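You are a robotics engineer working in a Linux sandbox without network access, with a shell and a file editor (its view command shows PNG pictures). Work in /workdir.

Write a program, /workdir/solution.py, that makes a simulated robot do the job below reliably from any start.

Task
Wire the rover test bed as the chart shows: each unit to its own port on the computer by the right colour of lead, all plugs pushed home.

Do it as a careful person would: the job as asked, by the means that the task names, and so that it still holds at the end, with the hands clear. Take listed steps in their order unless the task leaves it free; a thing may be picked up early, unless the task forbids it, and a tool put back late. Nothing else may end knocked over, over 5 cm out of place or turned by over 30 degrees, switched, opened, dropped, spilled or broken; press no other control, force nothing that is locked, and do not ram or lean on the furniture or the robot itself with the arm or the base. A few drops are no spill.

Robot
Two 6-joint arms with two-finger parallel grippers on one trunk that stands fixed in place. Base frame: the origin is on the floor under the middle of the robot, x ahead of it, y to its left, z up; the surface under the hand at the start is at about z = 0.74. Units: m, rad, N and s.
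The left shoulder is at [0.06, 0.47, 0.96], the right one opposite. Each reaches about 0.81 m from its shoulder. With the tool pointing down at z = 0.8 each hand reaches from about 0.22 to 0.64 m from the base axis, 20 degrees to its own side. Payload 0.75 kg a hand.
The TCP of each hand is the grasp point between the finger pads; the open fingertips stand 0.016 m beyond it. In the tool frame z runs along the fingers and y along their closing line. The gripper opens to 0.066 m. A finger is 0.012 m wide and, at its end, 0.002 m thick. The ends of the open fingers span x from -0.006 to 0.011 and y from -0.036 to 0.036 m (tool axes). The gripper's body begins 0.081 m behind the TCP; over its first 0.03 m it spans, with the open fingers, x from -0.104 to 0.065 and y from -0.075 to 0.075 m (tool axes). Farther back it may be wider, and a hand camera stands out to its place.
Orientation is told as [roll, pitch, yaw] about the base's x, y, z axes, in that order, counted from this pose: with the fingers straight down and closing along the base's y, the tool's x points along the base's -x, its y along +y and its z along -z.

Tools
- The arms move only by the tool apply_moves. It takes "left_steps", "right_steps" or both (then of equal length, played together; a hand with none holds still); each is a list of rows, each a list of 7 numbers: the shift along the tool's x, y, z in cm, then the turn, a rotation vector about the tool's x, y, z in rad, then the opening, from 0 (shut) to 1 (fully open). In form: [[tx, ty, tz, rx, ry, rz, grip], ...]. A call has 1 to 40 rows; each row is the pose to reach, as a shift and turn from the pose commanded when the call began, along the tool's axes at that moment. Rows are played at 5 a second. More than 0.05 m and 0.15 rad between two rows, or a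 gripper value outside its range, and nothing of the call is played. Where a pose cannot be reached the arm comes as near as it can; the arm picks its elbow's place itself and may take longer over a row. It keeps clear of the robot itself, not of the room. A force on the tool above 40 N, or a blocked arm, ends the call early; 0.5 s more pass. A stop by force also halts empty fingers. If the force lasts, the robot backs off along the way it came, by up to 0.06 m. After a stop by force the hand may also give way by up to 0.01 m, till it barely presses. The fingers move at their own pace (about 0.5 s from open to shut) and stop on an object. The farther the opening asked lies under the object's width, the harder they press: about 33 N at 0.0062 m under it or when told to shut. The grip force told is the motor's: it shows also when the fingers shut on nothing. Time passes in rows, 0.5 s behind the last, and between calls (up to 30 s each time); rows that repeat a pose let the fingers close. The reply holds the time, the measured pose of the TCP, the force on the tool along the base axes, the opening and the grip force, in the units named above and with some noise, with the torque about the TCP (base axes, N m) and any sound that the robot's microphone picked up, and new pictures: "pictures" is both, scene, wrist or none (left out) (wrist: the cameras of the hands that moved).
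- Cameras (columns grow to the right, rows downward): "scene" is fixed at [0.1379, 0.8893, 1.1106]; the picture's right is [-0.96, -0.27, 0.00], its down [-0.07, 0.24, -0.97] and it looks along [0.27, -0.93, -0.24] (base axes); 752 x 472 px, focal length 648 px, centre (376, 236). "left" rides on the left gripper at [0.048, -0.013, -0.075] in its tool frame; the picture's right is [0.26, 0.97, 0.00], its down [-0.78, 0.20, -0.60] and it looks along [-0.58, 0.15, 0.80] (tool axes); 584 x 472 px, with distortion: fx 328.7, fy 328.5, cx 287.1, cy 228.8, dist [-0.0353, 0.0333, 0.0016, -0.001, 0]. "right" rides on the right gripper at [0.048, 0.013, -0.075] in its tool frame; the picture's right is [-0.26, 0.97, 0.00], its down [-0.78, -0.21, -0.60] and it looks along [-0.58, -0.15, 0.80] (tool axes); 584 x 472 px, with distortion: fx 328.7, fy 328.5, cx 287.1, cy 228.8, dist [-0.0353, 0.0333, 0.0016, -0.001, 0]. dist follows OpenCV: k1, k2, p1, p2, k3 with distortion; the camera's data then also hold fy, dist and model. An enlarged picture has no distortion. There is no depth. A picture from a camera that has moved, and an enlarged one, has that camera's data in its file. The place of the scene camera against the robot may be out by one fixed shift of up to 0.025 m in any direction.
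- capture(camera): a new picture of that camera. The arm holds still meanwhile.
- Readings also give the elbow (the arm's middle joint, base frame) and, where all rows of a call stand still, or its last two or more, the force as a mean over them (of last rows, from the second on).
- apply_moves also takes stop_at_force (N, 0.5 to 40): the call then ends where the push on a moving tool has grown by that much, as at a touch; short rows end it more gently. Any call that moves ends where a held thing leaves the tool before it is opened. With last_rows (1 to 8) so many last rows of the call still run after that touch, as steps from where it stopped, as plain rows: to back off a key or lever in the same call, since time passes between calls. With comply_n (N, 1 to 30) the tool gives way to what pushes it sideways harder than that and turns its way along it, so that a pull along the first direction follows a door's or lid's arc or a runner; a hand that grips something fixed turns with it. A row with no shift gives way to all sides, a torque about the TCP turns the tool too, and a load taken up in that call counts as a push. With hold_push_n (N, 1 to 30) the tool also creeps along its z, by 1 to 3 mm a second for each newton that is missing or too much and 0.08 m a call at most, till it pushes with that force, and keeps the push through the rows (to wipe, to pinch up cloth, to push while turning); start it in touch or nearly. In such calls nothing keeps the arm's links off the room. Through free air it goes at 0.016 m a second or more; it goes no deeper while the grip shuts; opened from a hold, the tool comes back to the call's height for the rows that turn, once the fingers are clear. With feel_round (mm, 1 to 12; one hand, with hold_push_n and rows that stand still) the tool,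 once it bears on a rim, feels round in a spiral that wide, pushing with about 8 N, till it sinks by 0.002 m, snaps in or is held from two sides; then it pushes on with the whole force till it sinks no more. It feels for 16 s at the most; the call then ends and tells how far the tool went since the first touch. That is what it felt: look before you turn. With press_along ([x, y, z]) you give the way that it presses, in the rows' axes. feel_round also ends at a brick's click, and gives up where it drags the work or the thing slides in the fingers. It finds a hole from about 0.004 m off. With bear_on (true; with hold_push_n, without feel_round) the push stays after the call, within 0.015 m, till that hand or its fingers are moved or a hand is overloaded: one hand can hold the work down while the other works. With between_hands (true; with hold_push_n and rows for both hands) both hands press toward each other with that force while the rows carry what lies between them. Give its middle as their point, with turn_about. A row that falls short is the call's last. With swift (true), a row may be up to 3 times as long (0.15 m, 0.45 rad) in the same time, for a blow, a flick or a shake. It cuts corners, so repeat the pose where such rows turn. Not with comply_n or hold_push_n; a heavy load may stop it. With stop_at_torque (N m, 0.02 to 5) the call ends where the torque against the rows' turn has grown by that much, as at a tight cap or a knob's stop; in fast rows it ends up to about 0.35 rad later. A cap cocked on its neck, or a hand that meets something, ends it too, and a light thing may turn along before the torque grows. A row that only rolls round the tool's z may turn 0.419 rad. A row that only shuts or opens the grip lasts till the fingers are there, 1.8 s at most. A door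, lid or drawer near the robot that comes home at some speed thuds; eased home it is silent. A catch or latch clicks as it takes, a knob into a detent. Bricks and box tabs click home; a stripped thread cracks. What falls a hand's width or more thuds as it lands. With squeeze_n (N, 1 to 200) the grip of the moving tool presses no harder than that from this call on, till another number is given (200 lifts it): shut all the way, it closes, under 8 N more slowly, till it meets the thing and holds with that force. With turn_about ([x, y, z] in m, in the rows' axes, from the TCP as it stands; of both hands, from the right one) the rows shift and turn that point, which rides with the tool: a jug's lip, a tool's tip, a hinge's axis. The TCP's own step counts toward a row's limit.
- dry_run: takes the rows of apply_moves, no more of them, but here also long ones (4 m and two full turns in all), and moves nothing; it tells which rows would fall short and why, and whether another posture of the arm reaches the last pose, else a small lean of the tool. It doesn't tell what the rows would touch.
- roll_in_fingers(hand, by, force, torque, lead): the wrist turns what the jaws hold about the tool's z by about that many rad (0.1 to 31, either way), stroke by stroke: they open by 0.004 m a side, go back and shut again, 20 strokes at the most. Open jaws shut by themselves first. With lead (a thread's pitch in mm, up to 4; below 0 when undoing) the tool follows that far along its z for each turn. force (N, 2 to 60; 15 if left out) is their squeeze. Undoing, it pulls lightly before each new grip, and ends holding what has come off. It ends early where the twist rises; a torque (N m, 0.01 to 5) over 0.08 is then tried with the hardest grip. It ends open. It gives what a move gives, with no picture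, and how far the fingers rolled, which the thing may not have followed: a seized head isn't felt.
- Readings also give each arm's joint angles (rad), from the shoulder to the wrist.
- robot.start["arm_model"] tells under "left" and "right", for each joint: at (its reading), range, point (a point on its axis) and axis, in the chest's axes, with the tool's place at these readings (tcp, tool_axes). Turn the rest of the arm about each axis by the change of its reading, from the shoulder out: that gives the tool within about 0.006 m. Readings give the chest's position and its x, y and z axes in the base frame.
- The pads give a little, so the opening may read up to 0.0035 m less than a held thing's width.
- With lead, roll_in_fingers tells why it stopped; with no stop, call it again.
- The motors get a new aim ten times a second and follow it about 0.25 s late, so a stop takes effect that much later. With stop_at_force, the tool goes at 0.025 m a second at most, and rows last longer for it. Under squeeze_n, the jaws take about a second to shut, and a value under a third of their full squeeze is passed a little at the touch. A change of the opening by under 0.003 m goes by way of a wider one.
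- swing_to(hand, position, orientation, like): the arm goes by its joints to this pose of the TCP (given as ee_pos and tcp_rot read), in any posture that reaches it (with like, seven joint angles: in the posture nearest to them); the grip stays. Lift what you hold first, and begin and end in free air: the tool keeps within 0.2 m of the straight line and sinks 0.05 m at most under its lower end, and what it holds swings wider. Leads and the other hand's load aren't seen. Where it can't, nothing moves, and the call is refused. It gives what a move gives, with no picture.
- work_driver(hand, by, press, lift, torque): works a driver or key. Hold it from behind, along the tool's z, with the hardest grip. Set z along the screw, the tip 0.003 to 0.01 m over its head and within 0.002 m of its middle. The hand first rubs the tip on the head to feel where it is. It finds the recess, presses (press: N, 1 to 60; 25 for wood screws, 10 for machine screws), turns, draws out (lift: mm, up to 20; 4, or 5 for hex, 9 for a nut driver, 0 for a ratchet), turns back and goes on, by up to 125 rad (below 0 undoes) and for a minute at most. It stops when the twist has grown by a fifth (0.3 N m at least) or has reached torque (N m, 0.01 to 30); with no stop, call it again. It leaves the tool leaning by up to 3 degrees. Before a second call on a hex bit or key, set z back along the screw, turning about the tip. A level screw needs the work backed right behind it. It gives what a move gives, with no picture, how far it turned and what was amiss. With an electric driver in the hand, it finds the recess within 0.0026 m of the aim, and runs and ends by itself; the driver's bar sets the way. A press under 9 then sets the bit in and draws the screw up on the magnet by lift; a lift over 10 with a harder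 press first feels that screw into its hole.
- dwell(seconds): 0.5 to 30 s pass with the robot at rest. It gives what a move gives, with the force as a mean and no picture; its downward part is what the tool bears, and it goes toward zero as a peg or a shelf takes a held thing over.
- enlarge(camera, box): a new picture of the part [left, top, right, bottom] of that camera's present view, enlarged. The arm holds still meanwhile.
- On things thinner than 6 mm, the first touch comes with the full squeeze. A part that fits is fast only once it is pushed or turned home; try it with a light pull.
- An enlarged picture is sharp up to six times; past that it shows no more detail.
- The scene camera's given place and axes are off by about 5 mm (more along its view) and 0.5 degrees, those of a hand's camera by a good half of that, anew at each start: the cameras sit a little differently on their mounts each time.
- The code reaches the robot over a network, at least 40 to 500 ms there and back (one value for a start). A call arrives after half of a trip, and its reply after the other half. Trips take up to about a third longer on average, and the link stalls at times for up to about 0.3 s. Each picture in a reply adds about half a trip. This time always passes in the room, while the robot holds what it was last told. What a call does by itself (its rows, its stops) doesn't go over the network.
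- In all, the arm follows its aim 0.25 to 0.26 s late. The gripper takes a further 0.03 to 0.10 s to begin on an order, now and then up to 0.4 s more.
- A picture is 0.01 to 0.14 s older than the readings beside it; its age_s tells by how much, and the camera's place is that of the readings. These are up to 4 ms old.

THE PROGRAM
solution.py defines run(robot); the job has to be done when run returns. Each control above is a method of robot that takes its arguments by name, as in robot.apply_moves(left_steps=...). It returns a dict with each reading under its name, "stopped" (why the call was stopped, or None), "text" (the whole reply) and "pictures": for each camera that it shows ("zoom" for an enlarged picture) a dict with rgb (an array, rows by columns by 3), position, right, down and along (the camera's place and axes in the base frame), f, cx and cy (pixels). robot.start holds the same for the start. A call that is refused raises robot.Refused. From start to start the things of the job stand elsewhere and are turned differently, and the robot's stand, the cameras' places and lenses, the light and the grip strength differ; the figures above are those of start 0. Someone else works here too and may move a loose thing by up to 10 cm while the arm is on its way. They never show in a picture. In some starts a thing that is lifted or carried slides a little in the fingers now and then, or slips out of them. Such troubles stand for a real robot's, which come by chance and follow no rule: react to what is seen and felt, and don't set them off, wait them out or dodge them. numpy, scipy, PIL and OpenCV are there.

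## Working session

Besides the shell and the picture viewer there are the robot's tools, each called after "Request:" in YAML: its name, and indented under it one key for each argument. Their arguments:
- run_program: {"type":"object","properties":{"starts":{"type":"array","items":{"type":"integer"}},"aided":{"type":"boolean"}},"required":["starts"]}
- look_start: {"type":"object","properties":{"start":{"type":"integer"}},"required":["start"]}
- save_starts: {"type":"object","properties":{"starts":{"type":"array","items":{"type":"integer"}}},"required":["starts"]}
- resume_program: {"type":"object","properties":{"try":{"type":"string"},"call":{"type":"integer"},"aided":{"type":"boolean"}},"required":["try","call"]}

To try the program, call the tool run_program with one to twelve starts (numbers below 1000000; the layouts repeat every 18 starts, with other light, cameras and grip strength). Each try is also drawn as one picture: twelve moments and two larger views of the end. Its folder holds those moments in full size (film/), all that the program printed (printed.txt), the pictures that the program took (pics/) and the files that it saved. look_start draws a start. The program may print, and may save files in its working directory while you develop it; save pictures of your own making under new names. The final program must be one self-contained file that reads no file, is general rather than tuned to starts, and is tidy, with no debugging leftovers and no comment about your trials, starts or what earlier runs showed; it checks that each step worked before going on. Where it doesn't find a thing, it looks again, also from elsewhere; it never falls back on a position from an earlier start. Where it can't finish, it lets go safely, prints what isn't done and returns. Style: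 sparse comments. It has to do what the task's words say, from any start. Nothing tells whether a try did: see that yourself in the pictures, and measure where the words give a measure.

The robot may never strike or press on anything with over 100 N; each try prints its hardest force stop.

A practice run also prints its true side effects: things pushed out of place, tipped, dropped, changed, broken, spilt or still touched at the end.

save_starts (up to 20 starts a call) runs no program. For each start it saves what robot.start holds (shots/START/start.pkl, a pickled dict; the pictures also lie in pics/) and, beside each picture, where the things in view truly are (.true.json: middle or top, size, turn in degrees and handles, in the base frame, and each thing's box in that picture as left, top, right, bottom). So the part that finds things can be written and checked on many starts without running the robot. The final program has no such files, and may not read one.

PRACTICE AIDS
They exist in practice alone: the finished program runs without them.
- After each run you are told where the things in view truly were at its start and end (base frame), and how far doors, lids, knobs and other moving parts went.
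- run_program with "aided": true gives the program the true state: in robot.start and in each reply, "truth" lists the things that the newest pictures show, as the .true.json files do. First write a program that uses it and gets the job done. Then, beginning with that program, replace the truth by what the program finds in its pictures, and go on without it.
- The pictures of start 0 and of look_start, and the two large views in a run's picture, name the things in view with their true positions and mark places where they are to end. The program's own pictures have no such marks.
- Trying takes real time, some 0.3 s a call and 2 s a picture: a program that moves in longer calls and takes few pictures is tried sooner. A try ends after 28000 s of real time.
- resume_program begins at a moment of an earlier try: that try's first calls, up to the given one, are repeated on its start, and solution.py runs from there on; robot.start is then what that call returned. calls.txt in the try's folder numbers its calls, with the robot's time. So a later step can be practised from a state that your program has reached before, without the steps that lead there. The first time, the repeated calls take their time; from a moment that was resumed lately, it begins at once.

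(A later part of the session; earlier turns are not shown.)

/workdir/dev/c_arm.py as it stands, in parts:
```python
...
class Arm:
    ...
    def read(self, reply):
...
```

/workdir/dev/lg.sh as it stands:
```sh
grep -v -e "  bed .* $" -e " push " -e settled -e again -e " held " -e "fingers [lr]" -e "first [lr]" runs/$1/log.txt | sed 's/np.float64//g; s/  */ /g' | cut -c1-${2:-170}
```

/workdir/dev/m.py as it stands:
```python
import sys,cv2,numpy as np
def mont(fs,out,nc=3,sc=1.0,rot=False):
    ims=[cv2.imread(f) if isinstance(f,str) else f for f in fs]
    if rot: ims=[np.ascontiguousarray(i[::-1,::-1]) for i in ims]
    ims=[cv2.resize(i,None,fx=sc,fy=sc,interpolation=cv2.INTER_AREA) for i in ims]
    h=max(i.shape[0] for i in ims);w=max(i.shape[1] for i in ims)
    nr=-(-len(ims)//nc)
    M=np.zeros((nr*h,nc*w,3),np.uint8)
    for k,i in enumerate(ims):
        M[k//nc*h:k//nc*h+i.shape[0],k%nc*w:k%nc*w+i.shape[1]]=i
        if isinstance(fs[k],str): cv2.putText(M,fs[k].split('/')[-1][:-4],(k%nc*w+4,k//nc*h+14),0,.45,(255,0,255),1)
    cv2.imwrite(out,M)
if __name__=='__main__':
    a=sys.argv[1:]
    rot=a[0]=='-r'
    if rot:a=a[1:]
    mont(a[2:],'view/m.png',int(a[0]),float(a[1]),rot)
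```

```bash
cd /workdir; sed -n 268,480p dev/c_job.py
```

```text
                best = min(best, move, key=lambda move: move.cost)
        if HOOKING and anchors and not self.draws[socket]: best = best._replace(cost=best.cost + 30) #D
        return self.hook_move(socket, best) if best.cost > HOOK_COST else best

    def hook_move(self, socket, best):
        """Pulls at the bend of a lead, so that a plug comes out from wherever it lies, unless best is better."""
        colour, cable, options = socket.colour, self.cables[socket.colour], []
        leads = KDTree(np.vstack(list(self.cables.values())))
        starts = np.mgrid[-250:-60:15, -420:421:15, 4:5].reshape(3, -1).T
        for start, yaw in itertools.product(starts[depth_in_bend(starts, cable) > 12], np.arange(-60, 61, 20) * DEG):
            stroke = [lying(start, yaw) @ pose(-pull * EX) for pull in range(0, 201, 25)]
            points = np.array([apply(T, MIDDLE) for T in stroke])
            costs = np.maximum.accumulate([6 * cover_cost(T, colour, self.wired()) + self.crowding(T, colour)
                                           for T in stroke])
            costs += np.abs(depth_in_bend(points, cable) + 120) / 15 + max(0, 28 - leads.query(start)[0]) / 2
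            costs += HOOK_COST + yaw ** 2 + sum(3 * (apart(stroke[0], tried) < 30) for tried in self.draws[socket])
            for anchor in self.anchors(colour):
                taut = np.linalg.norm(points - anchor, axis=1) > 0.75 * LEAD_LENGTH
                costs += np.where(taut, np.inf, np.abs(points - anchor)[:, 1] / 50)
            options += [Move(cost, plug=stroke[0], socket=socket, spot=end, way=self.hook)
                        for cost, end in zip(costs[3:], stroke[3:])]
        for move in sorted(options, key=lambda move: move.cost)[:150]:
            best = self.stroke(move, best)
        return best

    def stroke(self, move, best):
        """Completes a move along the table with the best way to hold a hand, unless best is better."""
        for arm, lean, twist in itertools.product(self.arms, (0.2, 0, -0.2), (0, np.pi)):
            cost = move.cost
            for T in (move.spot, move.plug):
                cost += self.grip_cost(arm, squared(T, twist), lean) if cost < best.cost - 0.3 else np.inf
            if cost < best.cost:
                best = move._replace(cost=cost, arm=arm, lean=lean, twist=twist)
        return best

    def taken_in_place(self, colour):
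        """The loose plugs of a lead but for a far one, which its other end will draw along."""
        plugs = sorted(self.loose[colour], key=lambda plug: -plug[1, 3] * side_of(colour))
        return plugs[:1] + [plug for plug in plugs[1:] if plug[1, 3] * side_of(colour) > 0]

    def hindrance(self, first, later):
        """A cost for wiring one lead before another."""
        cost = sum(cover_cost(plug, later, [first]) + 3 * any(beneath(plug, socket) for socket in CHART[first])
                   for plug in self.taken_in_place(later))
        if is_wide(first):  # a wide arc sweeps its half of the table
            cost += sum(2.5 * (plug[1, 3] * side_of(first) > 0) for plug in self.loose[later])
        elif not is_wide(later):  # a towed lead sweeps along what lies in its bend
            tow = max((abs(plug[1, 3] - socket.y) for plug in self.loose[first] for socket in CHART[first]), default=0)
            swept = depth_in_bend([apply(plug, MIDDLE) for plug in self.loose[later]], self.cables[first]) > 10
            cost += swept.sum() * np.clip((tow - TOW_LENGTH) / 20, 0, 3)
        return cost

    def lead_costs(self):
        """For each lead, how much the leads will hinder each other at best if it is wired next."""
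        colours = [colour for colour in CHART if self.free_sockets(colour)]
        cover = {pair: self.hindrance(*pair) for pair in itertools.permutations(colours, 2)}
        costs = dict.fromkeys(colours, np.inf)
        for order in itertools.permutations(colours):
            cost = sum(cover[pair] for pair in itertools.combinations(order, 2))
            costs[order[0]] = min(costs[order[0]], cost + 12 * len(self.free_sockets(order[0])))
        return costs

    def order_cost(self, plug, socket):
        """A cost for earlier failures and for what this move would do to the lead's other end."""
        other = self.other_end(plug, socket.colour)
        cost = 2 * self.failures[socket] - 3 * (socket == self.in_work) + 8 * trapped(plug, socket.colour, self.wired())
        if other is None or len(self.loose[socket.colour]) == 1:
            return cost + 30 * (other is None)
        side = np.sign((plug - other)[:3, 3] @ np.cross(EZ, plug[:3, 0] + other[:3, 0] + 0.7 * EX))
        crossed = (side > 0) != (socket == CHART[socket.colour][0])
        passing = np.clip(80 - side * (socket.y - other[1, 3]), 0, 100) / 20
        left = towed(other, (-85, socket.y, 0), TOW_LENGTH)
        return cost + 16 * crossed + passing + apart(left, other) / 200 + 4 * beneath(left, socket)

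    def in_the_way(self, plug, own, socket):
        """Whether a plug meant for its own socket has to be laid aside before another socket is wired."""
        if len(self.relays[own]) > 2 or not any(plug is other for other in self.taken_in_place(own.colour)):
            return False
        return beneath(plug, socket) or trapped(plug, own.colour, [socket.colour])

    def plan(self, plug, socket, aside=False):
        grips, move = self.socket_grips(socket), Move()
        stuck = trapped(plug, socket.colour, self.wired()) and len(self.draws[socket]) < 4
        if stuck or self.failures_in_place[socket] >= 2:
            move = self.cable_move(plug, socket, grips)
        if not move.arm and not aside:
            move = self.direct_move(plug, socket, grips)
        if grips and not move.way and move.cost > grips[0][0] + 6 + 3 * len(self.relays[socket]):
            move = min(move, self.relay_move(plug, socket, grips), key=lambda move: move.cost)
            if move.cost > DETOUR and not aside:
                move = self.easing_move(plug, socket) or move
        if not move.arm:
            move = self.cable_move(plug, socket, grips)
        if move.arm: trace("plan", socket.colour, socket.y, move.arm.side, move.cost, "lean", round(move.lean / DEG), "twist", round(move.twist / DEG), brief(move.plug), None if move.spot is None else brief(move.spot), "CABLE " + move.way.__name__ if move.way else "", "ASIDE" if aside else "") #D
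        else: trace("NOPLAN", socket.colour, socket.y) #D
        return move

    def choose(self):
        lead_costs = self.lead_costs()
        pairs = [(plug, socket) for colour in CHART for socket in self.free_sockets(colour)
                 for plug in self.loose[colour] if self.failures[socket] < MAX_FAILURES]
        pairs.sort(key=lambda pair: lead_costs[pair[1].colour] + self.order_cost(*pair))
        trace("order", {c: round(float(v), 1) for c, v in lead_costs.items()}, *[f"{s.colour[0]}{p[1,3]:.0f}>{s.y}:{self.order_cost(p, s):.1f}" for p, s in pairs[:4]])
        for plug, socket in pairs:
            self.in_work = socket
            asides = (self.plan(*pair, aside=True) for pair in pairs if pair[0] is not plug and self.in_the_way(*pair, socket))
            move = next((move for move in asides if move.arm), None) or self.plan(plug, socket)
            if move.arm:
                return move
        return None

    # Handling

    def approach(self, move):
        """Brings a hand over the plug; gives the move anew for where the plug lies now, and the picture."""
        colour = move.socket.colour
        for leeway in (0.3, 0.45, 0.6):
            arm = move.arm
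            arm.travel(backed_off(gripping(squared(move.plug, move.twist), move.lean), 50 / np.cos(move.lean)))
            view = self.look(arm)
            self.hide_seated(view, arm.camera)
            found = [plug for _, plug in find_plugs(view, arm.camera, colour) if apart(plug, move.plug) < 60]
            plug = min(found, key=lambda plug: apart(plug, move.plug), default=None)
            if plug is None: trace("  NOTFOUND", view=view, data=dict(colour=colour, camera=arm.camera, plug=move.plug)) #D
            plug = refit_plug(view, arm.camera, move.plug, colour) if plug is None else plug
            if plug is None:
                raise Trouble(f"the {colour} plug is not where it was seen")
            trace("  hover", offset(inverse(move.plug) @ plug) / U)
            self.loose[colour] = [plug if other is move.plug else other for other in self.loose[colour]]
            still = apart(plug, move.plug) < 20 and abs(wrap(heading(plug) - heading(move.plug))) < leeway
            if not still or self.grip_cost(arm, plug, move.lean, move.twist) == np.inf:
                move = self.plan(plug, move.socket, move.spot is not None)
            else:
                move = move._replace(plug=plug)
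            if move.plug is not plug:
                break
            if move.arm is not arm:
                self.stand(arm)
            elif still:
                return move, view
        raise Trouble(f"the {colour} plug does not lie as it was seen")

    def part_leads(self, move, view):
        """Where another lead may hang over the plug, comes down with shut fingers and spreads them under it."""
        arm, plug = move.arm, squared(move.plug, move.twist)
        T = inverse(arm.camera) @ plug
        leads, outside = np.any(view.other_leads(move.socket.colour), 0), np.ones_like(view.grey)
        cover(view, outside, apply(T, np.vstack([corners((-30, -22, 7), (-8, 22, 7)), corners((-48, -24, 36), (-14, 24, 36))])), 1)
        if (leads * view.free * (outside == 0)).sum() < 40:
            return False
        gaps = cv2.distanceTransform((~leads).astype(np.uint8), cv2.DIST_L2, 5) * T[2, 3] / view.f

        def room(y):
            return min(4, sample(gaps, view.project(apply(T, np.linspace((-20, y, 8), (-28, y, 36), 12)))).min())

        sides = sorted((0, 6, -6, 12, -12), key=lambda y: abs(y) / 12 - room(y))
        y, z = sides[self.failures[move.socket] % 2], 12 + 4.8 * abs(np.sin(move.lean))
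        trace("  parting", y, [round(float(room(y)), 1) for y in sides])
        arm.set_opening(0)
        stops = [gripping(plug, move.lean, place) for place in ((-24, y, 38), (-17, y, z), (-17, 0, z))]
        arm.go(*stops[:2], pace=5)
        for stop in stops[1:]:
            arm.settle(stop, PINCH, (3, 3, 1.5), 2)
        arm.set_opening(opening_for(move.twist) + 4)
        return True

    def caught_lead(self, arm, colour):
        """Whether another lead runs between the fingers: it then crosses their rim an odd number of times."""
        view, up = arm.look(), TIP_OUTER + 40 * REAR_SLOPE
        ends = [on_finger(np.multiply(point, (1, 0.5, 1)), side, arm.width) for point, side in
                ((up, 1), (TIP_OUTER, 1), (TIP_OUTER, -1), (up, -1))]
        rim = view.project(apply(inverse(arm.mount), np.vstack([np.linspace(a, b, 60) for a, b in zip(ends, ends[1:])])))
        crossings = [(np.diff(np.convolve(sample(lead.astype(np.float32), rim), np.ones(5)) > 2.5).sum() // 2)
                     for lead in view.other_leads(colour)]
        for x in rim: cv2.circle(view.rgb, tuple(x.astype(int).tolist()), 1, (255, 0, 255)) #D
        trace("  caught", np.array(crossings), view=view)
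        return any(count % 2 for count in crossings)

    def shut_on(self, arm, target, above, opening=PICK_OPENING):
        arm.opening = opening
        arm.go(backed_off(target, above), target, pace=4)
        arm.settle(target, PINCH, (1.5, 1.5, 1), 3)
        miss = apply(arm.tool, PINCH) - apply(target, PINCH) #D
        arm.set_opening(0)
        trace("  grip", miss, arm.width, arm.force)

    def grasp(self, move, above):
        """Finds the plug from close by and shuts the fingers on it, coming from that far above."""
        arm, colour, opening = move.arm, move.socket.colour, opening_for(move.twist)
        plug = refit_plug(arm.look(apply(move.plug, MIDDLE), 2), arm.camera, move.plug, colour)
        if plug is None:
            raise Trouble(f"the {colour} plug is not seen well")
        place = ((-15, -18, -13)[self.failures[move.socket] % 3], 0, 1 + (self.crowding(plug, colour) > 1.2) * 1.5)
        roll = wrap(4 * np.arctan2(plug[2, 1], plug[2, 2])) / 4
        held = turned(squared(plug, move.twist), np.sign(roll) * np.clip(abs(roll) - 0.15, 0, 0.5) * EX)
        if arm.strain(gripping(held, move.lean, np.add(place, 3 * EZ)), opening) == np.inf:
            held = squared(plug, move.twist)
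        self.shut_on(arm, gripping(held, move.lean, place), above, opening)
        if not 11.5 < arm.width < 18:
            raise Trouble(f"the fingers did not close on the {colour} plug alone")
        arm.held = inverse(arm.tool) @ held

    def draw(self, move):
        """Takes the cable where it lies on the table and pulls it along."""
        arm, colour = move.arm, move.socket.colour
        hold, end = (squared(T, move.twist) for T in (move.plug, move.spot))
        arm.travel(backed_off(gripping(hold, move.lean)))
        x, y, _ = (apply(inverse(hold), cable_points(self.look(arm), arm.camera, colour)) - MIDDLE).T
        near = (np.abs(x) < 16) & (np.abs(y) < 20)
        if near.sum() < 8:
            raise Trouble(f"the {colour} cable is not where it was seen")
        slope, aside = np.polyfit(x[near], y[near], 1)
        trace("  cable", near.sum(), slope, aside)
```

```bash
cd /workdir; cat dev/c_loc.py dev/c_lead.py dev/c_hand.py dev/c_dbg.py; sh dev/lg.sh 024_start80 | tail -70
```

```text
def calibrate_camera(arm):
    """Finds how the camera sits on the hand from the outline of the open fingers."""
    view = arm.look()
    everywhere, outline, told = np.ones_like(view.grey), finger_outline(arm.width), inverse(arm.mount)
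    start = best_shift(view, view.grey, everywhere, outline, [pose(d * EZ) @ told for d in (-6, -3, 0, 3, 6)], 8, 2)
    fit = Fit(view, view.grey, everywhere, lambda eye: outline, start, told,
              weights(3, 3, 3, 0.006, 0.006, 0.006), (6, 4, 3, 3), 0.08)
    trace("fingers", arm.side, fit.share, offset(fit.pose @ arm.mount) / U, view=view, fits=[fit])
    if fit.share < 0.9:
        return False
    arm.mount = inverse(fit.pose)
    return True


def first_sight(arm):
    view, camera, best = arm.look(), arm.bed @ arm.camera, None
    for bed in guess_bed(view, camera):
        T = inverse(camera) @ bed
        starts = [pose(depth * EZ, roll * DEG * EZ) @ T for depth in (-12, 0, 12) for roll in (-3, -1.5, 0, 1.5, 3)]
        T = best_shift(view, view.grey, view.free, bed_outline(inverse(T)[:3, 3], 2.5), starts, 18, 2.5)
        fit = Fit(view, view.grey, view.free, lambda eye: bed_outline(eye, 2), T, T,
                  weights(30, 30, 30, 0.06, 0.06, 0.06), (8, 6, 5, 4, 3, 3), 0.04)
        best = fit if best is None or fit.count > best.count else best
        if best.share > 0.9 and best.count > 200:
            break
    sockets = sum(socket_share(best, socket) > 0.75 for socket in SOCKETS)
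    trace("first", arm.side, best.count, best.share, sockets, offset(camera @ best.pose) / U, view=view, fits=[best])
    if best.share < 0.7 or sockets < 2:
        return False
    found = camera @ best.pose
    arm.bed = pose((found[0, 3], found[1, 3], TABLE), heading(found) * EZ)
    arm.learn_bed(best)
    return True


def sight_bed(arm, view, plugs):
    """Fits the bed to a picture, leaving out the plugs, and corrects the arm's pose by it."""
    expected, stiffness = arm.expect_bed()
    eye, free = arm.camera[:3, 3], view.free.copy()
    for colour, plug in plugs:
        hide_plug(view, free, expected @ plug, colour, 0.8)
    points = apply(expected, bed_outline(eye, 2)[:, :3])
    points = points[view.inside(view.project(points)) & (sample(free, view.project(points)) > 0.5)]
    if len(points) < 12:
        trace("no bed", view=view)
        return None
    scale = view.f / np.median(points[:, 2])
    spacing, fits = float(np.clip(4 / scale, 0.6, 2.5)), []
    for span in (0, 4, 8, 12 + 8 / scale):
        start = expected
        if span:
            starts = [pose(d * span * EZ, r * DEG * EZ) @ expected for d in (-0.5, 0, 0.5) for r in (-1.5, 0, 1.5)]
            start = best_shift(view, view.grey, free, bed_outline(eye, spacing), starts, span,
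                               max(1.5, span * scale / 12))
        fits.append(Fit(view, view.grey, free, lambda eye: bed_outline(eye, spacing), start, expected,
                        stiffness / 2, (5 + scale, 4 + scale / 2, 4, 3, 3), 0.035))
        if fits[-1].share > 0.8:
            break
    fit = max(fits, key=lambda fit: fit.count * (1.1 if fit is fits[0] else 1))
    before = arm.tool #D
    good = fit.count >= 35 and fit.share > 0.55
    if good:
        arm.learn_bed(fit)
    trace("  bed", arm.side, len(fits), fit.count, fit.share, (arm.tool - before)[:3, 3], rotvec(arm.tool @ inverse(before)) / DEG, "" if good else "POOR", view=view, fits=[fit])
    return fit if good else None


LEAD_LENGTH, TOW_LENGTH, CARRY_Z = 355.0, 265.0, 66.0


def seat(socket, x=0.0):
    return pose((x, socket.y, SOCKET_Z))


def mate(socket):
    return next(other for other in CHART[socket.colour] if other != socket)


def side_of(colour):
    return np.sign(sum(socket.y for socket in CHART[colour]))


def is_wide(colour):
    left, right = CHART[colour]
    return left.y - right.y > 0.5 * LEAD_LENGTH


def squared(plug, twist=0.0):
    """The plug's pose once level fingers, turned against it by twist, have shut on it."""
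    left = unit(np.cross(EZ, plug[:3, 0]))
    return turned(pose(plug[:3, 3], np.c_[plug[:3, 0], left, np.cross(plug[:3, 0], left)]), twist * EZ)


def gripping(plug, lean, place=(-15, 0, 1)):
    return plug @ hand_pose(place, 0, lean)


def opening_for(twist):
    return PICK_OPENING + 26 * abs(twist)


def backed_off(tool, distance=55):
    return tool @ pose(-distance * EZ)


def lifted(plug):
    return pose((CARRY_Z - plug[2, 3]) * EZ) @ plug @ pose(-15 * EX)


def beneath(plug, socket):
    """Whether a plug in the socket would bar the hand from a loose one."""
    x, y, _ = apply(plug, MIDDLE)
    return x > -72 and abs(y - socket.y) < 45


def depth_in_loop(plug, colour):
    """How far a loose plug lies inside the loop that a lead makes once it is wired."""
    left, right = (apply(seat(socket), REAR)[:2] for socket in CHART[colour])
    reach, t = np.sqrt((LEAD_LENGTH ** 2 - (left - right)[1] ** 2) / 5), np.linspace(0, 1, 30)[:, None]
    loop = left + (3 - 2 * t) * t * t * (right - left) - 4 * t * (1 - t) * (reach, 0)
    loop = np.vstack([left + (200, 0), loop, right + (200, 0)]).astype(np.float32)
    return cv2.pointPolygonTest(loop, apply(plug, MIDDLE)[:2].tolist(), True)


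def trapped(plug, colour, wired):
    """Whether the plug would have to be lifted through a wired lead's loop and carried to the other side."""
    return any(side_of(other) != side_of(colour) and depth_in_loop(plug, other) > -12 for other in wired)


def cover_cost(plug, colour, wired):
    """A cost for a loose plug that lies under wired leads or inside their loops."""
    depths = {other: depth_in_loop(plug, other) for other in wired if other != colour}
    return sum((depth > -12) + np.clip(3 - abs(depth) / 14, 0, 2) + 10 * trapped(plug, colour, [other])
               for other, depth in depths.items())


def depth_in_bend(points, cable):
    """How far each point lies inside the bend of a lead as it is seen."""
    if len(cable) < 3:
        return np.full(len(points), -np.inf)
    hull = cv2.convexHull(cable[:, :2].astype(np.float32))
    return np.array([cv2.pointPolygonTest(hull, (float(x), float(y)), True) for x, y, _ in points])


def towed(plug, point, length):
    """Where a plug comes to lie when its cable, held that far behind it, is carried to a point."""
    way = (point - apply(plug, REAR)) * (1, 1, 0)
    drag = max(0, np.linalg.norm(way) - length)
    turn = 0.8 * wrap(np.arctan2(-way[1], -way[0]) - heading(plug)) * (1 - np.exp(-drag / 30))
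    return pose(apply(plug, REAR) + drag * unit(way), (heading(plug) + turn) * EZ) @ pose(-REAR)


def resting_yaw(middle, other, socket):
    """The way that its springy cable turns the plug for a socket when it is laid at that place."""
    x, y, _ = middle - apply(other, MIDDLE)
    splay = np.interp(np.hypot(x, y), (0, 130, 245, 300, 380), (-25, 0, 21, 40, 90))
    return wrap(np.arctan2(y, x) + (splay - 90) * DEG * (1 if socket == CHART[socket.colour][0] else -1))


def along_cable(points, plug):
    """Follows the cable from a plug; gives a pose on it for every 10 mm."""
    tree, place, yaw, poses = KDTree(points[:, :2]), apply(plug, REAR)[:2], heading(plug), []
    turns = np.arange(-30, 31, 5) * DEG
    while len(poses) < 22:
        ways = -np.c_[np.cos(yaw + turns), np.sin(yaw + turns)]
        gaps = tree.query(place + ways[:, None] * np.arange(6, 31, 6)[:, None], 4)[0]
        misses = gaps.mean(2).clip(None, 10).mean(1) + np.abs(turns) / 2
        if misses.min() > 9.5:
            break
        place, yaw = place + 10 * ways[misses.argmin()], yaw + turns[misses.argmin()]
        poses.append(lying((*place, 4), yaw))
    return poses


# Tool frame: the corners of a finger, with y counted from its inner face.
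TIP_REAR, TIP_FRONT, TIP_OUTER = np.array([(8, -0.13, 15.5), (-1.67, -0.25, 15.18), (8, 1.68, 15.5)])
FRONT_SLOPE, REAR_SLOPE = np.array([(-0.359, 0.101, -1), (0.203, 0.437, -1)])
FINGER = np.array([TIP_REAR, TIP_FRONT, TIP_OUTER, TIP_FRONT + 66 * FRONT_SLOPE, TIP_OUTER + 42 * REAR_SLOPE,
                   (16.5, 4, -26.5)])
KNUCKLE = np.array([(x, y, z) for x, z in ((18, -24), (25, -36), (25, -56), (-22, -56)) for y in (7, 45)], float)
HOUSING = np.vstack([np.mgrid[-104:65:12j, -75:75:11j, -111:-81:2j].reshape(3, -1).T,
                     np.mgrid[-104:45:7j, -50:50:5j, -200:-140:3j].reshape(3, -1).T,
                     np.mgrid[40:62:2j, -35:35:6j, -70:-69].reshape(3, -1).T])
PINCH = np.array([3.2, 0, 14.0])
FULL_OPENING, PICK_OPENING = 66.0, 29.0
DOWN = np.diag([-1.0, 1, -1])


def on_finger(points, side, width):
    return np.asarray(points) * (1, side, 1) + side * width / 2 * EY


def hand_points(width):
    finger = np.vstack([np.linspace(FINGER[:3], FINGER[[5, 3, 4]], 8).reshape(-1, 3), KNUCKLE])
    return np.vstack([on_finger(finger, 1, width), on_finger(finger, -1, width), HOUSING])


def hand_pose(pinch, yaw, lean):
    """The tool's pose with the fingertips at a point, turned by yaw and pointing forward by lean."""
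    return pose(pinch, yaw * EZ) @ pose(turn=-lean * EY) @ pose(turn=DOWN) @ pose(-PINCH)


def finger_outline(width):
    edges = ((TIP_REAR, TIP_FRONT, (0, -1, 0.3)), (TIP_FRONT, TIP_FRONT + 40 * FRONT_SLOPE, (-0.3, -1, 0)),
             (TIP_OUTER, TIP_OUTER + 25 * REAR_SLOPE, EX))
    rows = []
    for side, (a, b, bright) in itertools.product((1, -1), edges):
        ends = on_finger([a + 0.08 * (b - a), b + 0.08 * (a - b)], side, width)
        rows.append(segment(*ends, on_finger(bright, side, 0), STEP, np.linalg.norm(b - a) / 24))
    return np.vstack(rows)


def cover(view, mask, points, margin):
    """Clears the mask on the hull of the points (camera frame) and about margin mm around it."""
    if points[:, 2].min() > 5:
        hull = cv2.convexHull(np.clip(view.project(points), -9999, 9999).astype(np.int32))
        cv2.fillConvexPoly(mask, hull, 0)
        cv2.polylines(mask, [hull], True, 0, max(1, int(2 * margin * view.f / points[:, 2].max())))


import pickle, os
np.set_printoptions(precision=1, suppress=True, linewidth=200)
COUNT = [0]
U = np.array([1, 1, 1, DEG, DEG, DEG])
LOG = []
def brief(p):
    return f'({p[0,3]:.0f},{p[1,3]:.0f},{heading(p)/DEG:.0f})'
def fmt(a):
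    return f"{a:.2f}" if isinstance(a, (float, np.floating)) else str(a)
def trace(*a, view=None, fits=(), data=None):
    tag = ""
    if view is not None:
        COUNT[0] += 1
        tag = f"#{COUNT[0]}"
        os.makedirs("dbg", exist_ok=True)
        im = (255 * (view.rgb[..., ::-1].clip(0) / 255) ** .7).astype("u1").copy()
        im[view.free < .5] //= 2
        for f in fits:
            for x, m in zip(np.clip(view.project(apply(f.pose, f.outline[:, :3])), -999, 9999), f.matched):
                cv2.circle(im, tuple((x * 8).astype(int).tolist()), 8, (255, 255, 0) if m else (255, 0, 255), -1, 16, 3)
        cv2.imwrite(f"dbg/{COUNT[0]:03d}.jpg", im[::-1, ::-1], [1, 88])
        if data is not None:
            pickle.dump(dict(data, poses=[f.pose for f in fits], raw=view.raw, free=np.packbits(view.free > .5)), open(f"dbg/{COUNT[0]:03d}.pkl", "wb"))
    print(tag, *[fmt(x) for x in a], file=open('log.txt', 'a'))
_init = View.__init__
def _new(self, picture):
    _init(self, picture)
    self.raw = dict(picture, rgb=cv2.imencode(".png", np.ascontiguousarray(picture["rgb"]))[1])
View.__init__ = _new


 plan blue 69 right 2.22 lean 18 twist 0 (-197,46,108) (-158,-12,-59) 
#185 no bed
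 hover [ 7.7 7.8 0.1 1.9 2.6 -7.6]
#186 near [0.7, 0.64, 0.73, 0.45, 0.4, 0.96, 0.99] 109 [-5.5 0.1 3.6 82.6 4.6 -2.2] [-205.6 44.7 8.7 56.8 72.9 80.4]
 grip [-0.8 -0. 0.2] 12.90 [-4.5 -6.3 0.8]
 TROUBLE the plug lay on its side
 survey 973.50 b(-207,50,101) []
#190 inspect CAMERA left 71 0.93 [-0.9 0.1 -0.1 -1. 1. -1.6] 180
 order {'blue': 12.0} b50>69:5.0
 plan blue 69 left 5.07 lean 11 twist 180 (-187,-30,-174) (-172,133,-148) CABLE draw 
 cable 19 0.29 6.83
 TROUBLE a pose is out of reach
 survey 990.00 b(-207,50,101) []
#195 inspect CAMERA left 71 0.93 [-0.9 0.1 0. -1.4 1.5 -1. ] 180
 order {'blue': 12.0} b50>69:7.0
 plan blue 69 right 2.40 lean 6 twist 0 (-207,50,101) (-158,18,-60) 
#196 no bed
 hover [-0.3 15.4 1.1 1.5 0.7 1.1]
#197 near [0.5, 0.52, 0.48, 0.38, 0.42, 1.0, 1.0] 119 [-1.6 0.9 0.9 85.1 5.9 -3.8] [-222.1 45.3 7.3 56.9 77.8 77.4]
 grip [ 0.2 -0.8 -0.1] 12.90 [-4.5 -8. 2.1]
 TROUBLE the plug lay on its side
 survey 1022.20 b(-222,47,102) []
#201 inspect CAMERA left 72 0.95 [-1.1 0.1 0. -1.7 2.7 -1.6] 180
 order {'blue': 12.0} b47>69:9.0
 plan blue 69 left 4.66 lean -11 twist 0 (-137,6,-168) (-55,105,-155) CABLE draw 
#202 no bed
 cable 14 0.35 -16.01
 grip [ 0.5 -0.1 -0.3] 0.60 [-6.9 8.6 2.5]
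 drawn 0.60 [ 2.3 -4.3 -2.6]
 survey 1051.80 b(-222,47,102) []
#206 inspect CAMERA left 70 0.92 [-0.8 0. -0.1 -1.6 1.2 -1.1] 180
 order {'blue': 12.0} b47>69:9.0
 plan blue 69 right 2.28 lean 18 twist 0 (-222,47,102) (-121,-10,-48) 
#207 no bed
 hover [ 26.8 -27.5 1.5 -1.6 0.8 38.7]
 plan blue 69 right 2.69 lean 18 twist 0 (-200,79,140) (-121,-10,-48) ASIDE
#208 no bed
 hover [ 0.3 -1.2 -1.8 1.3 -0.8 -5.1]
#209 near [0.77, 0.77, 0.53, 0.47, 0.25, 0.7, 1.0] 113 [-1.1 1.6 0.2 89.4 3.8 -1.1] [-199.9 78.2 6.4 39.1 101.9 101.7]
 grip [-0.3 0.9 -0.5] 12.70 [1. 1.7 0.5]
 TROUBLE the plug lay on its side
 survey 1086.60 b(-199,80,135) []
#213 inspect CAMERA left 72 0.95 [-1. 0.1 0. -1.7 1.9 -1.2] 180
 order {'blue': 12.0} b80>69:11.0
 plan blue 69 right 2.44 lean 18 twist 0 (-199,80,135) (-158,-12,-59) 
#214 no bed
 hover [ 10.2 -7.8 -0.5 2.9 -0.4 -18. ]
 plan blue 69 right 2.45 lean 18 twist 0 (-201,93,117) (-158,-12,-59) ASIDE
#215 no bed
 hover [-0.7 -0.8 0.5 -8. 1.8 1.2]
#216 near [0.73, 0.73, 0.25, 0.42, 0.88, 0.88, 1.0] 110 [-3.5 0.4 1.8 87.8 0.5 -1.7] [-199.1 89.3 8.4 49.2 83.5 92.1]
 grip [0.3 0.3 0.1] 12.90 [2.7 4. 0.4]
 TROUBLE the plug lay on its side
 survey 1117.60 b(-200,93,118) []
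#220 inspect CAMERA left 70 0.92 [-0.7 -0. -0.2 -1.6 1.5 -1. ] 180
 order {'blue': 12.0} b93>69:13.0
 plan blue 69 left 5.70 lean 11 twist 180 (-181,51,108) (-196,5,95) CABLE draw 
 cable 24 0.59 -0.42
 grip [ 0. -1. 0.8] 2.90 [-3.3 6. 1.5]
 drawn 2.90 [-3.2 6. 1.8]
 EXTRA blue 0.19(-196,69,100) (-200,93,118)
 survey 1141.10 b(-196,69,100) []
#225 inspect CAMERA left 71 0.93 [-1. 0.1 0. -1.6 2. -1.2] 180
 order {'blue': 12.0} b69>69:13.0
 plan blue 69 left 3.16 lean 0 twist 0 (-196,69,100) (-121,19,-49) 
#226 no bed
 hover [-3.2 2.8 -1.6 14.4 -2.4 -2.9]
#227 near [0.57, 0.59, 0.47, 0.42, 0.58, 1.0, 0.73] 123 [ 0.1 0. -0.5 75.4 3.9 -4. ] [-198.6 65.3 4.8 62.7 75.5 72.4]
 grip [-0.4 -1.1 0.1] 12.90 [ 2.3 -3.2 -0.3]
 TROUBLE the plug lay on its side
```

```bash
cd /workdir; ls runs/024_start80/ runs/024_start80/film; python3 dev/m.py 3 1.0 runs/024_start80/dbg/{187,188,196,197,222,223}.jpg; sh dev/lg.sh 024_start80 | head -190 | cut -c1-150 | grep -E "survey|plan|TROUBLE|tow|inspect|NOSNAP"
```

```text
runs/024_start80/:
calls.txt
dbg
film
film.png
log.pkl
log.txt
pics
printed.txt
solution.py

runs/024_start80/film:
00_0s.png
01_37s.png
02_88s.png
03_127s.png
04_178s.png
05_281s.png
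06_395s.png
07_608s.png
08_711s.png
09_836s.png
10_1032s.png
11_1175s.png
 survey 40.50 r(-182,245,13) r(-146,123,18) b(-76,-42,19) b(-33,-163,20) y(-176,-69,-15) y(-142,57,-17) g(-85,-114,-25) g(-137,-228,-20) []
 plan yellow -180 right 0.00 lean 33 twist 0 (-176,-69,-15) None 
 tow -180.00 (-141,59,-12) 0.17
 survey 94.20 r(-182,247,14) r(-146,125,17) b(-10,-247,50) b(-81,-38,70) y(-141,66,61) g(-59,-284,-108) g(-144,-284,-73) []
#23 inspect MOTOR right 73 0.96 [-1.2 0. -0.1 1.5 2.5 1.1] -180
 plan yellow -69 right 0.06 lean 33 twist 0 (-141,66,61) None 
 survey 153.50 r(-182,246,13) r(-146,125,19) b(-27,-270,-130) b(-85,-37,75) g(-59,-284,-109) g(-144,-284,-73) []
#34 inspect DRIVE right 74 0.99 [-0.5 -0.1 0. 1.4 1.7 1.4] -69
 plan red 23 left 0.08 lean 36 twist 0 (-146,125,19) None 
 tow 23.00 (-182,246,13) 0.05
 survey 203.20 r(-182,252,66) b(-88,-39,75) b(-9,-257,56) g(-146,-284,-74) g(-64,-289,-111) []
#44 inspect POWER right 71 0.96 [-1.7 -0. 0.1 0.1 3.7 1.5] 23
 plan red 295 left 0.10 lean 27 twist 0 (-182,252,66) None 
 survey 251.50 b(-87,-37,74) b(-15,-255,44) g(-146,-282,-73) g(-65,-288,-112) []
#54 inspect BATTERY left 71 0.93 [-0.3 -0.1 -0.7 -0.9 4.9 -0.2] 295
 plan blue 180 right 6.37 lean 24 twist -20 (-15,-255,44) (-198,-74,-81) 
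 survey 302.70 b(-88,-28,49) b(-183,-64,-100) g(-71,-274,-106) g(-163,-277,-82) []
#61 inspect BATTERY left 70 0.92 [-0.3 -0. -0.7 -0.7 5.1 0.1] 295
 plan blue 180 right 1.64 lean 18 twist 0 (-88,-28,49) (-151,57,-12) 
 survey 346.40 b(-147,72,42) g(-192,-164,-74) g(-105,-201,-101) ['blue']
#68 inspect BATTERY left 71 0.93 [-0.4 -0. -0.7 -1. 5. -0. ] 295
 plan green -295 right 0.18 lean 27 twist 0 (-192,-164,-74) None 
 tow -295.00 (-105,-201,-101) 4.27
 survey 395.10 b(-145,-31,61) g(-82,-207,-75) ['blue']
#78 inspect RADIO right 41 0.80 [-0.6 0. -0.2 -1.4 4. -0.4] -295
 plan green -23 right 0.00 lean 33 twist 0 (-82,-207,-75) None 
 TROUBLE the plug does not sit well in the fingers
 survey 446.10 b(-137,-13,70) b(-190,-37,25) g(-123,2,87) []
#86 inspect RADIO right 42 0.82 [-0.4 0. -0.6 -1.3 4.1 -0.4] -295
 plan green -23 right 4.83 lean 30 twist -20 (-123,2,87) None 
 TROUBLE the green plug is not seen well
 survey 475.80 b(-191,-38,25) b(-138,-12,71) g(-134,-2,92) []
#92 inspect RADIO right 40 0.77 [-0.6 0.1 -0.2 -1. 3.7 -0.1] -295
 plan green -23 right 17.95 lean 0 twist 0 (-134,-186,40) (-249,-282,40) CABLE hook 
 survey 506.30 b(-191,-80,-4) b(-142,-38,51) g(-189,-168,26) []
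#98 inspect RADIO right 43 0.83 [-0.9 0.1 -0.4 -0.8 2.9 -0.1] -295
 plan green -23 right 0.97 lean 33 twist 0 (-189,-168,26) None 
 TROUBLE another lead lies between the fingers
 survey 541.50 b(-193,-82,-1) b(-142,-38,52) g(-188,-168,27) []
#105 inspect RADIO right 42 0.79 [-1.1 0.1 0.1 -0.6 2.6 0. ] -295
 plan green -23 right 0.98 lean 33 twist 0 (-188,-168,27) None 
 TROUBLE another lead lies between the fingers
 survey 576.80 b(-195,-84,6) b(-144,-40,55) g(-185,-173,22) []
 plan green -23 right 1.66 lean 11 twist 0 (-247,-227,82) (-260,-316,82) CABLE draw 
 survey 604.20 b(-267,-196,59) b(-144,-40,54) g(-228,-230,54) []
#115 inspect RADIO right 45 0.83 [-1. 0.1 -0.2 -0.5 3.2 0. ] -295
 plan green -23 right 3.62 lean 0 twist 0 (-228,-230,54) (-124,-227,64) 
 survey 639.10 b(-178,-211,93) b(-144,-39,56) g(-112,-240,32) []
#122 inspect RADIO right 42 0.78 [-1.1 0.1 0.1 -0.5 2.8 0.2] -295
 plan green -23 right 0.24 lean 39 twist 0 (-112,-240,32) None 
 NOSNAP
 survey 714.10 b(-151,-162,4) b(-147,-35,81) []
#137 inspect RADIO right 73 0.96 [-0.9 0. 0.1 0.5 4.3 2.4] -23
 plan blue 180 right 1.47 lean 18 twist 0 (-147,-35,81) (-151,1,6) 
 survey 751.20 b(-155,12,78) b(-157,-159,71) []
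#144 inspect RADIO right 73 0.96 [-0.8 0.2 -0.2 1.1 3.3 3.5] -23
 plan blue 180 right 2.33 lean 18 twist 0 (-155,12,78) (-86,-2,-10) 
 survey 782.30 b(-157,-159,67) b(-88,11,36) []
#150 inspect RADIO right 72 0.96 [-0.8 0.2 -0.2 1.3 2.9 3.8] -23
 plan blue 180 left 2.87 lean 33 twist -20 (-88,11,36) None 
 plan blue 180 left 3.86 lean 33 twist -30 (-87,10,37) None 
 tow 305.00 (-115,7,-67) 1.98
 survey 828.00 b(-190,30,133) []
#160 inspect CAMERA left 70 0.92 [-0.7 0.1 0. -1.3 2.1 -0.8] 180
 plan blue 69 right 1.82 lean 18 twist 0 (-190,30,133) (-121,-10,-48) 
 TROUBLE the plug lay on its side
 survey 857.60 b(-187,42,109) []
#166 inspect CAMERA left 70 0.92 [-0.8 0.1 0. -1.3 2.2 -1. ] 180
 plan blue 69 right 2.40 lean 18 twist 0 (-187,42,109) (-158,-42,-61) 
 TROUBLE the plug lay on its side
 survey 887.40 b(-188,45,98) []
#172 inspect CAMERA left 69 0.91 [-0.7 -0.1 -0.4 -1.3 2.6 -1.2] 180
 plan blue 69 left 11.59 lean 0 twist 0 (-138,18,-60) (-226,169,-60) CABLE hook 
 survey 916.10 b(-204,44,112) []
#178 inspect CAMERA left 72 0.95 [-0.8 0. -0.1 -1.4 2.4 -1.2] 180
 plan blue 69 right 2.18 lean 18 twist 0 (-204,44,112) (-158,-12,-59) 
 TROUBLE the plug lay on its side
```

View /workdir/view/m.png

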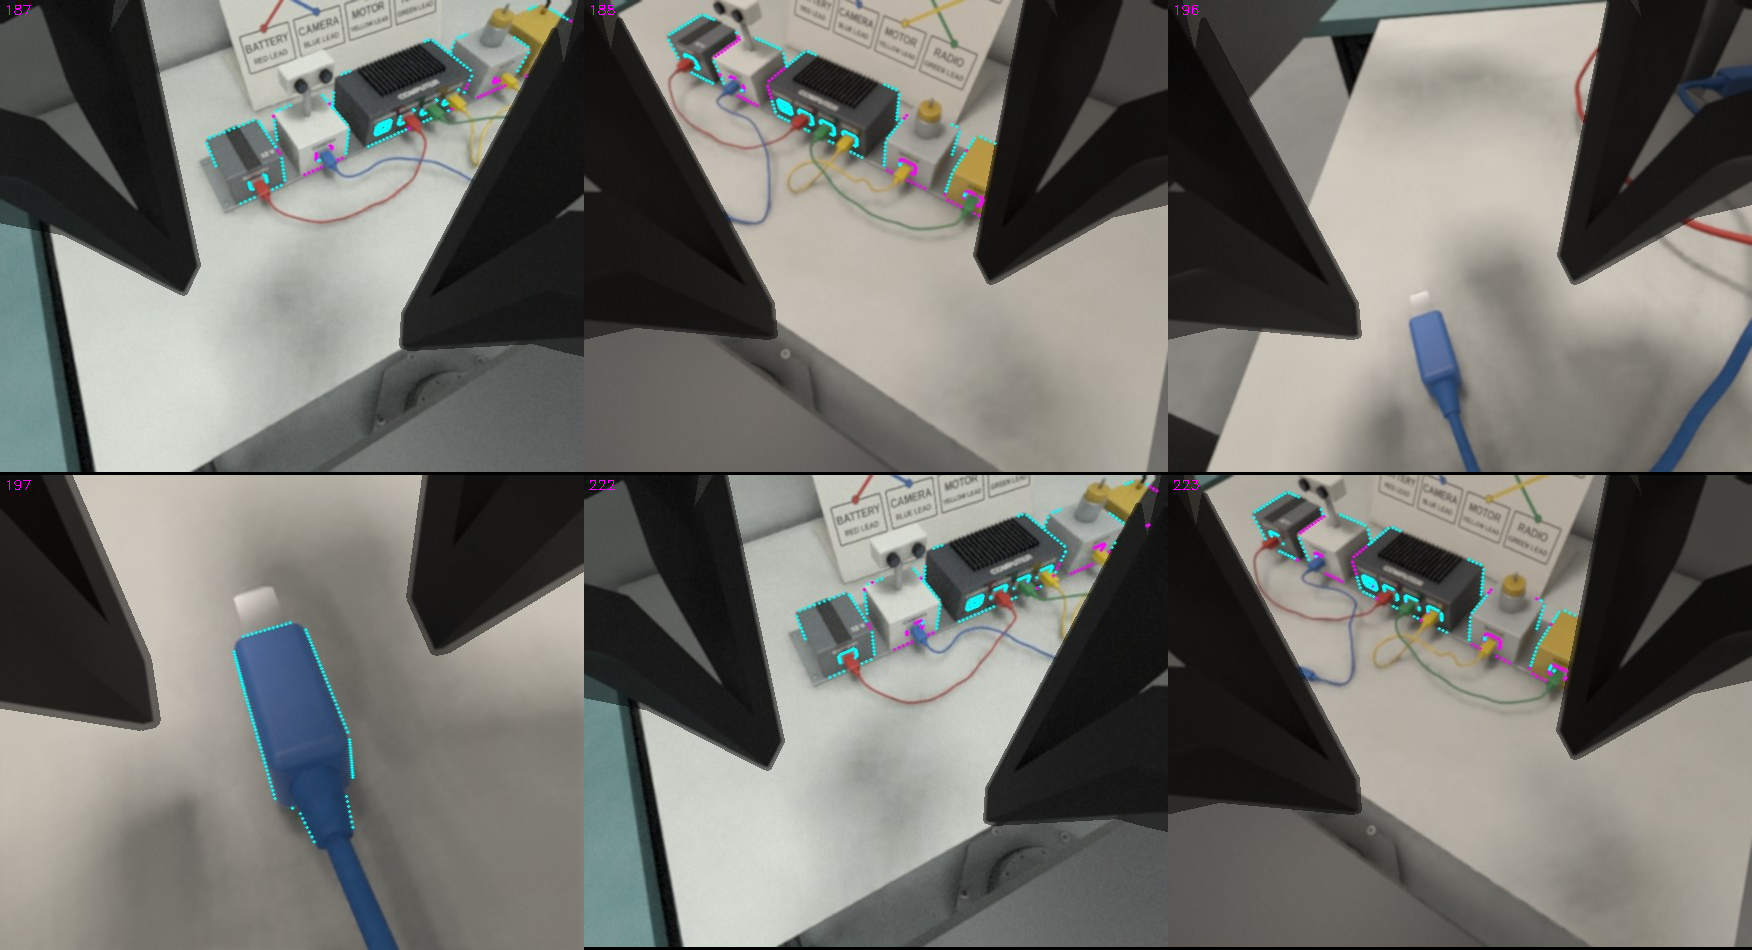

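```bash
cd /workdir; for d in runs/0{18,19,20,24}_*; do python3 - "$d" <<'E'
import sys,re
import numpy as np
d=sys.argv[1]
L=open(d+'/log.txt').read().split('\n')
poor=0; big=[]
for i,l in enumerate(L):
    if ' bed ' in l and '[' in l:
        v=re.findall(r'\[([^\]]*)\]',l)
        t=np.array(v[0].split(),float); r=np.array(v[1].split(),float)
        big.append((np.linalg.norm(t),np.linalg.norm(r)))
        if 'POOR' in l: poor+=1
b=np.array(big)
print(d[5:],len(b),'poor',poor,'max',np.sort(b[:,0])[-3:].round(1),np.sort(b[:,1])[-2:].round(1))
E
done; cat dev/c_bed.py | head -50; cat dev/ed.py
```

```text
018_start10 57 poor 1 max [2.  3.2 4.5] [0.9 1.1]
018_start11 62 poor 2 max [5.1 5.7 8.3] [1.2 1.6]
018_start12 64 poor 0 max [ 5.   7.1 10.2] [1.3 2.2]
018_start13 77 poor 0 max [2.4 2.4 9.5] [1.  2.7]
018_start14 59 poor 0 max [3.  4.6 6.7] [1.6 1.9]
018_start15 61 poor 0 max [1.9 2.3 4.5] [0.5 0.6]
018_start16 47 poor 2 max [3.1 3.1 7.6] [1.  1.9]
018_start17 58 poor 0 max [2.5 2.6 7.4] [1.2 1.7]
018_start21 79 poor 0 max [2.9 3.3 4.4] [1.1 1.2]
018_start22 61 poor 0 max [2.2 2.4 3. ] [0.6 1. ]
018_start26 88 poor 0 max [2.1 2.5 2.5] [0.6 0.7]
018_start27 88 poor 0 max [2.7 3.1 5.3] [0.9 0.9]
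019_start18 90 poor 0 max [ 7.9  9.2 12. ] [1.8 2.5]
019_start19 68 poor 0 max [2.  2.6 2.6] [0.5 0.8]
019_start24 57 poor 0 max [2.6 2.8 3. ] [0.8 0.9]
019_start25 61 poor 0 max [4.7 5.4 7.1] [1.  2.4]
019_start29 77 poor 2 max [2.4 2.7 3.6] [0.6 0.9]
019_start31 74 poor 0 max [ 1.9  2.  10.1] [0.8 2.6]
019_start33 90 poor 1 max [1.9 2.6 2.7] [0.6 0.6]
019_start34 78 poor 3 max [3.6 3.8 8. ] [1.  1.9]
019_start39 71 poor 0 max [2.9 3.9 4.7] [0.5 1.1]
019_start40 76 poor 0 max [2.5 2.6 3.1] [0.7 0.9]
019_start44 81 poor 2 max [2.2 2.5 2.6] [0.6 0.7]
019_start45 54 poor 0 max [2.2 3.1 3.5] [0.9 1.2]
020_start20 65 poor 1 max [3.4 3.5 3.8] [1.4 2. ]
020_start23 73 poor 1 max [2.5 2.6 3.1] [0.7 1. ]
020_start28 80 poor 1 max [2.8 3.9 4.5] [1. 1.]
020_start30 112 poor 1 max [5.1 5.4 7.3] [1.4 2.3]
020_start32 97 poor 2 max [3.  5.  6.3] [1.5 2.1]
020_start35 207 poor 2 max [10.3 19.6 19.7] [3.9 4.2]
020_start36 167 poor 0 max [3.3 3.3 5.9] [0.9 1.4]
020_start43 136 poor 2 max [7.7 8.1 8.6] [1.7 2.3]
020_start47 73 poor 2 max [3.1 3.7 4.4] [0.7 0.8]
020_start51 135 poor 1 max [2.7 2.8 5.8] [0.8 1.3]
020_start57 91 poor 0 max [4.3 5.6 5.9] [1.1 1.6]
020_start62 69 poor 3 max [ 4.8  7.9 13.4] [1.3 2.1]
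024_start35 111 poor 28 max [13.7 17.  54.4] [1.9 3.5]
024_start36 117 poor 0 max [3.1 3.3 6.5] [1.  1.5]
024_start37 74 poor 0 max [2.7 2.8 3.3] [0.6 0.7]
024_start38 81 poor 0 max [3.2 3.8 3.9] [1.  1.9]
024_start41 70 poor 1 max [6.6 7.  7.7] [1.2 1.9]
024_start49 74 poor 1 max [2.8 3.1 9.6] [0.9 2.6]
024_start53 71 poor 0 max [3.7 3.9 7.2] [1.3 1.5]
024_start54 96 poor 1 max [3.4 3.5 6.5] [1.1 1.5]
024_start58 90 poor 0 max [3.5 3.6 3.9] [0.7 1. ]
024_start61 104 poor 3 max [3.8 6.8 7.4] [1.1 2.6]
024_start62 30 poor 0 max [   4.5    4.8 1364.3] [ 0.9 10.4]
024_start80 127 poor 0 max [4.  5.2 6. ] [0.8 1.1]
# Bed frame: origin on the table under the middle of the computer's face, x into the face, y to the left, z up.
Unit = namedtuple("Unit", "y half depth top dark")
Socket = namedtuple("Socket", "colour unit label y shape")
UNITS = {"battery": Unit(295, 44, 90, 74, True), "camera": Unit(180, 44, 90, 74, False),
         "computer": Unit(0, 100, 110, 76, True), "motor": Unit(-180, 44, 90, 74, False),
         "radio": Unit(-295, 44, 90, 74, False)}
SOCKETS = [Socket("red", "battery", "BATTERY", 295, "round"), Socket("red", "computer", "POWER", 23, "round"),
           Socket("blue", "camera", "CAMERA", 180, "square"), Socket("blue", "computer", "CAMERA", 69, "square"),
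           Socket("yellow", "computer", "DRIVE", -69, "round"), Socket("yellow", "motor", "MOTOR", -180, "round"),
           Socket("green", "computer", "RADIO", -23, "flat"), Socket("green", "radio", "RADIO", -295, "flat")]
CHART = {left.colour: (left, right) for left, right in zip(SOCKETS[::2], SOCKETS[1::2])}
TABLE, SOCKET_Z = 740.0, 40.0
PLATE = (0, -364, 0), (125, 364, 10)
CASES = [((0, box.y - box.half, 0), (box.depth, box.y + box.half, box.top)) for box in UNITS.values()]
FITTINGS = [((28, -62, 70), (112, 62, 88)),  # heat sink
            ((47, 172, 70), (63, 188, 130)), ((28, 143, 126), (80, 217, 166)),  # camera mast and head
            ((30, -205, 70), (80, -155, 138)),  # motor
            ((63, -324, 70), (77, -310, 195))]  # aerial
SURROUNDINGS = [((175, -260, 0), (400, 260, 280)), ((-900, -900, -50), (900, 900, 0))]  # chart and table


def rectangle(middle, half_y, half_z, corner, bright, kind, spacing):
    rows = []
    for across, along, a, b in ((EY, EZ, half_y, half_z - corner), (EZ, EY, half_z, half_y - corner)):
        for side in (1, -1):
            edge = middle + across * side * a
            rows.append(segment(edge - along * b, edge + along * b, across * side * bright, kind, spacing))
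    return np.vstack(rows)


def socket_outline(socket, spacing):
    middle = np.array([0, socket.y, SOCKET_Z])
    bezel = rectangle(middle, 13.85, 10.85, 1.8, -1, STEP if UNITS[socket.unit].dark else LINE, spacing)
    if socket.shape != "round":
        half = (6.5, 4.5) if socket.shape == "square" else (6.6, 2.8)
        return np.vstack([bezel, rectangle(middle - 0.3 * EX, *half, 0.5, 1, STEP, spacing)])
    angle = np.linspace(0, 2 * np.pi, int(24 / spacing), endpoint=False)
    out = np.c_[0 * angle, np.cos(angle), np.sin(angle)]
    return np.vstack([bezel, np.c_[middle - 0.3 * EX + 3.2 * out, np.cross(out, EX), out, 0 * angle + STEP]])


def bed_outline(eye, spacing):
    rows = [socket_outline(socket, spacing) for socket in SOCKETS]
    for box in UNITS.values():
        low, high = (0, box.y - box.half, 8), (box.depth, box.y + box.half, box.top)
        rim = box_outline(eye, low, high, 3.2, 3 * spacing, STEP if box.dark else EITHER)
        foot = segment((0, low[1] + 4, 9.2), (0, high[1] - 4, 9.2), -EZ, STEP, 3 * spacing)
        rows += [rim[rim[:, 2] > 13], foot]
    outline = np.vstack(rows)
    boxes = FITTINGS + [(np.add(low, 2), np.subtract(high, 2)) for low, high in CASES]
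import re
class F:
    def __init__(s,n): s.n=n;s.s=open(n).read()
    def __enter__(s): return s
    def __exit__(s,t,*a):
        if t is None: open(s.n,'w').write(s.s)
    def rep(s,a,b):
        assert a in s.s,a
        s.s=s.s.replace(a,b)
    def swap(s,name,new,indent='    '):
        m=re.search(rf'^{indent}def {name}\(.*?(?=^{indent}def |^{indent}# |^{indent}@|^def |^class |\Z)',s.s,re.S|re.M)
        tail=re.search(r'\n*\Z',m.group(0)).group(0)
        s.s=s.s[:m.start()]+(new.strip('\n')+tail if new else '')+s.s[m.end():]
```

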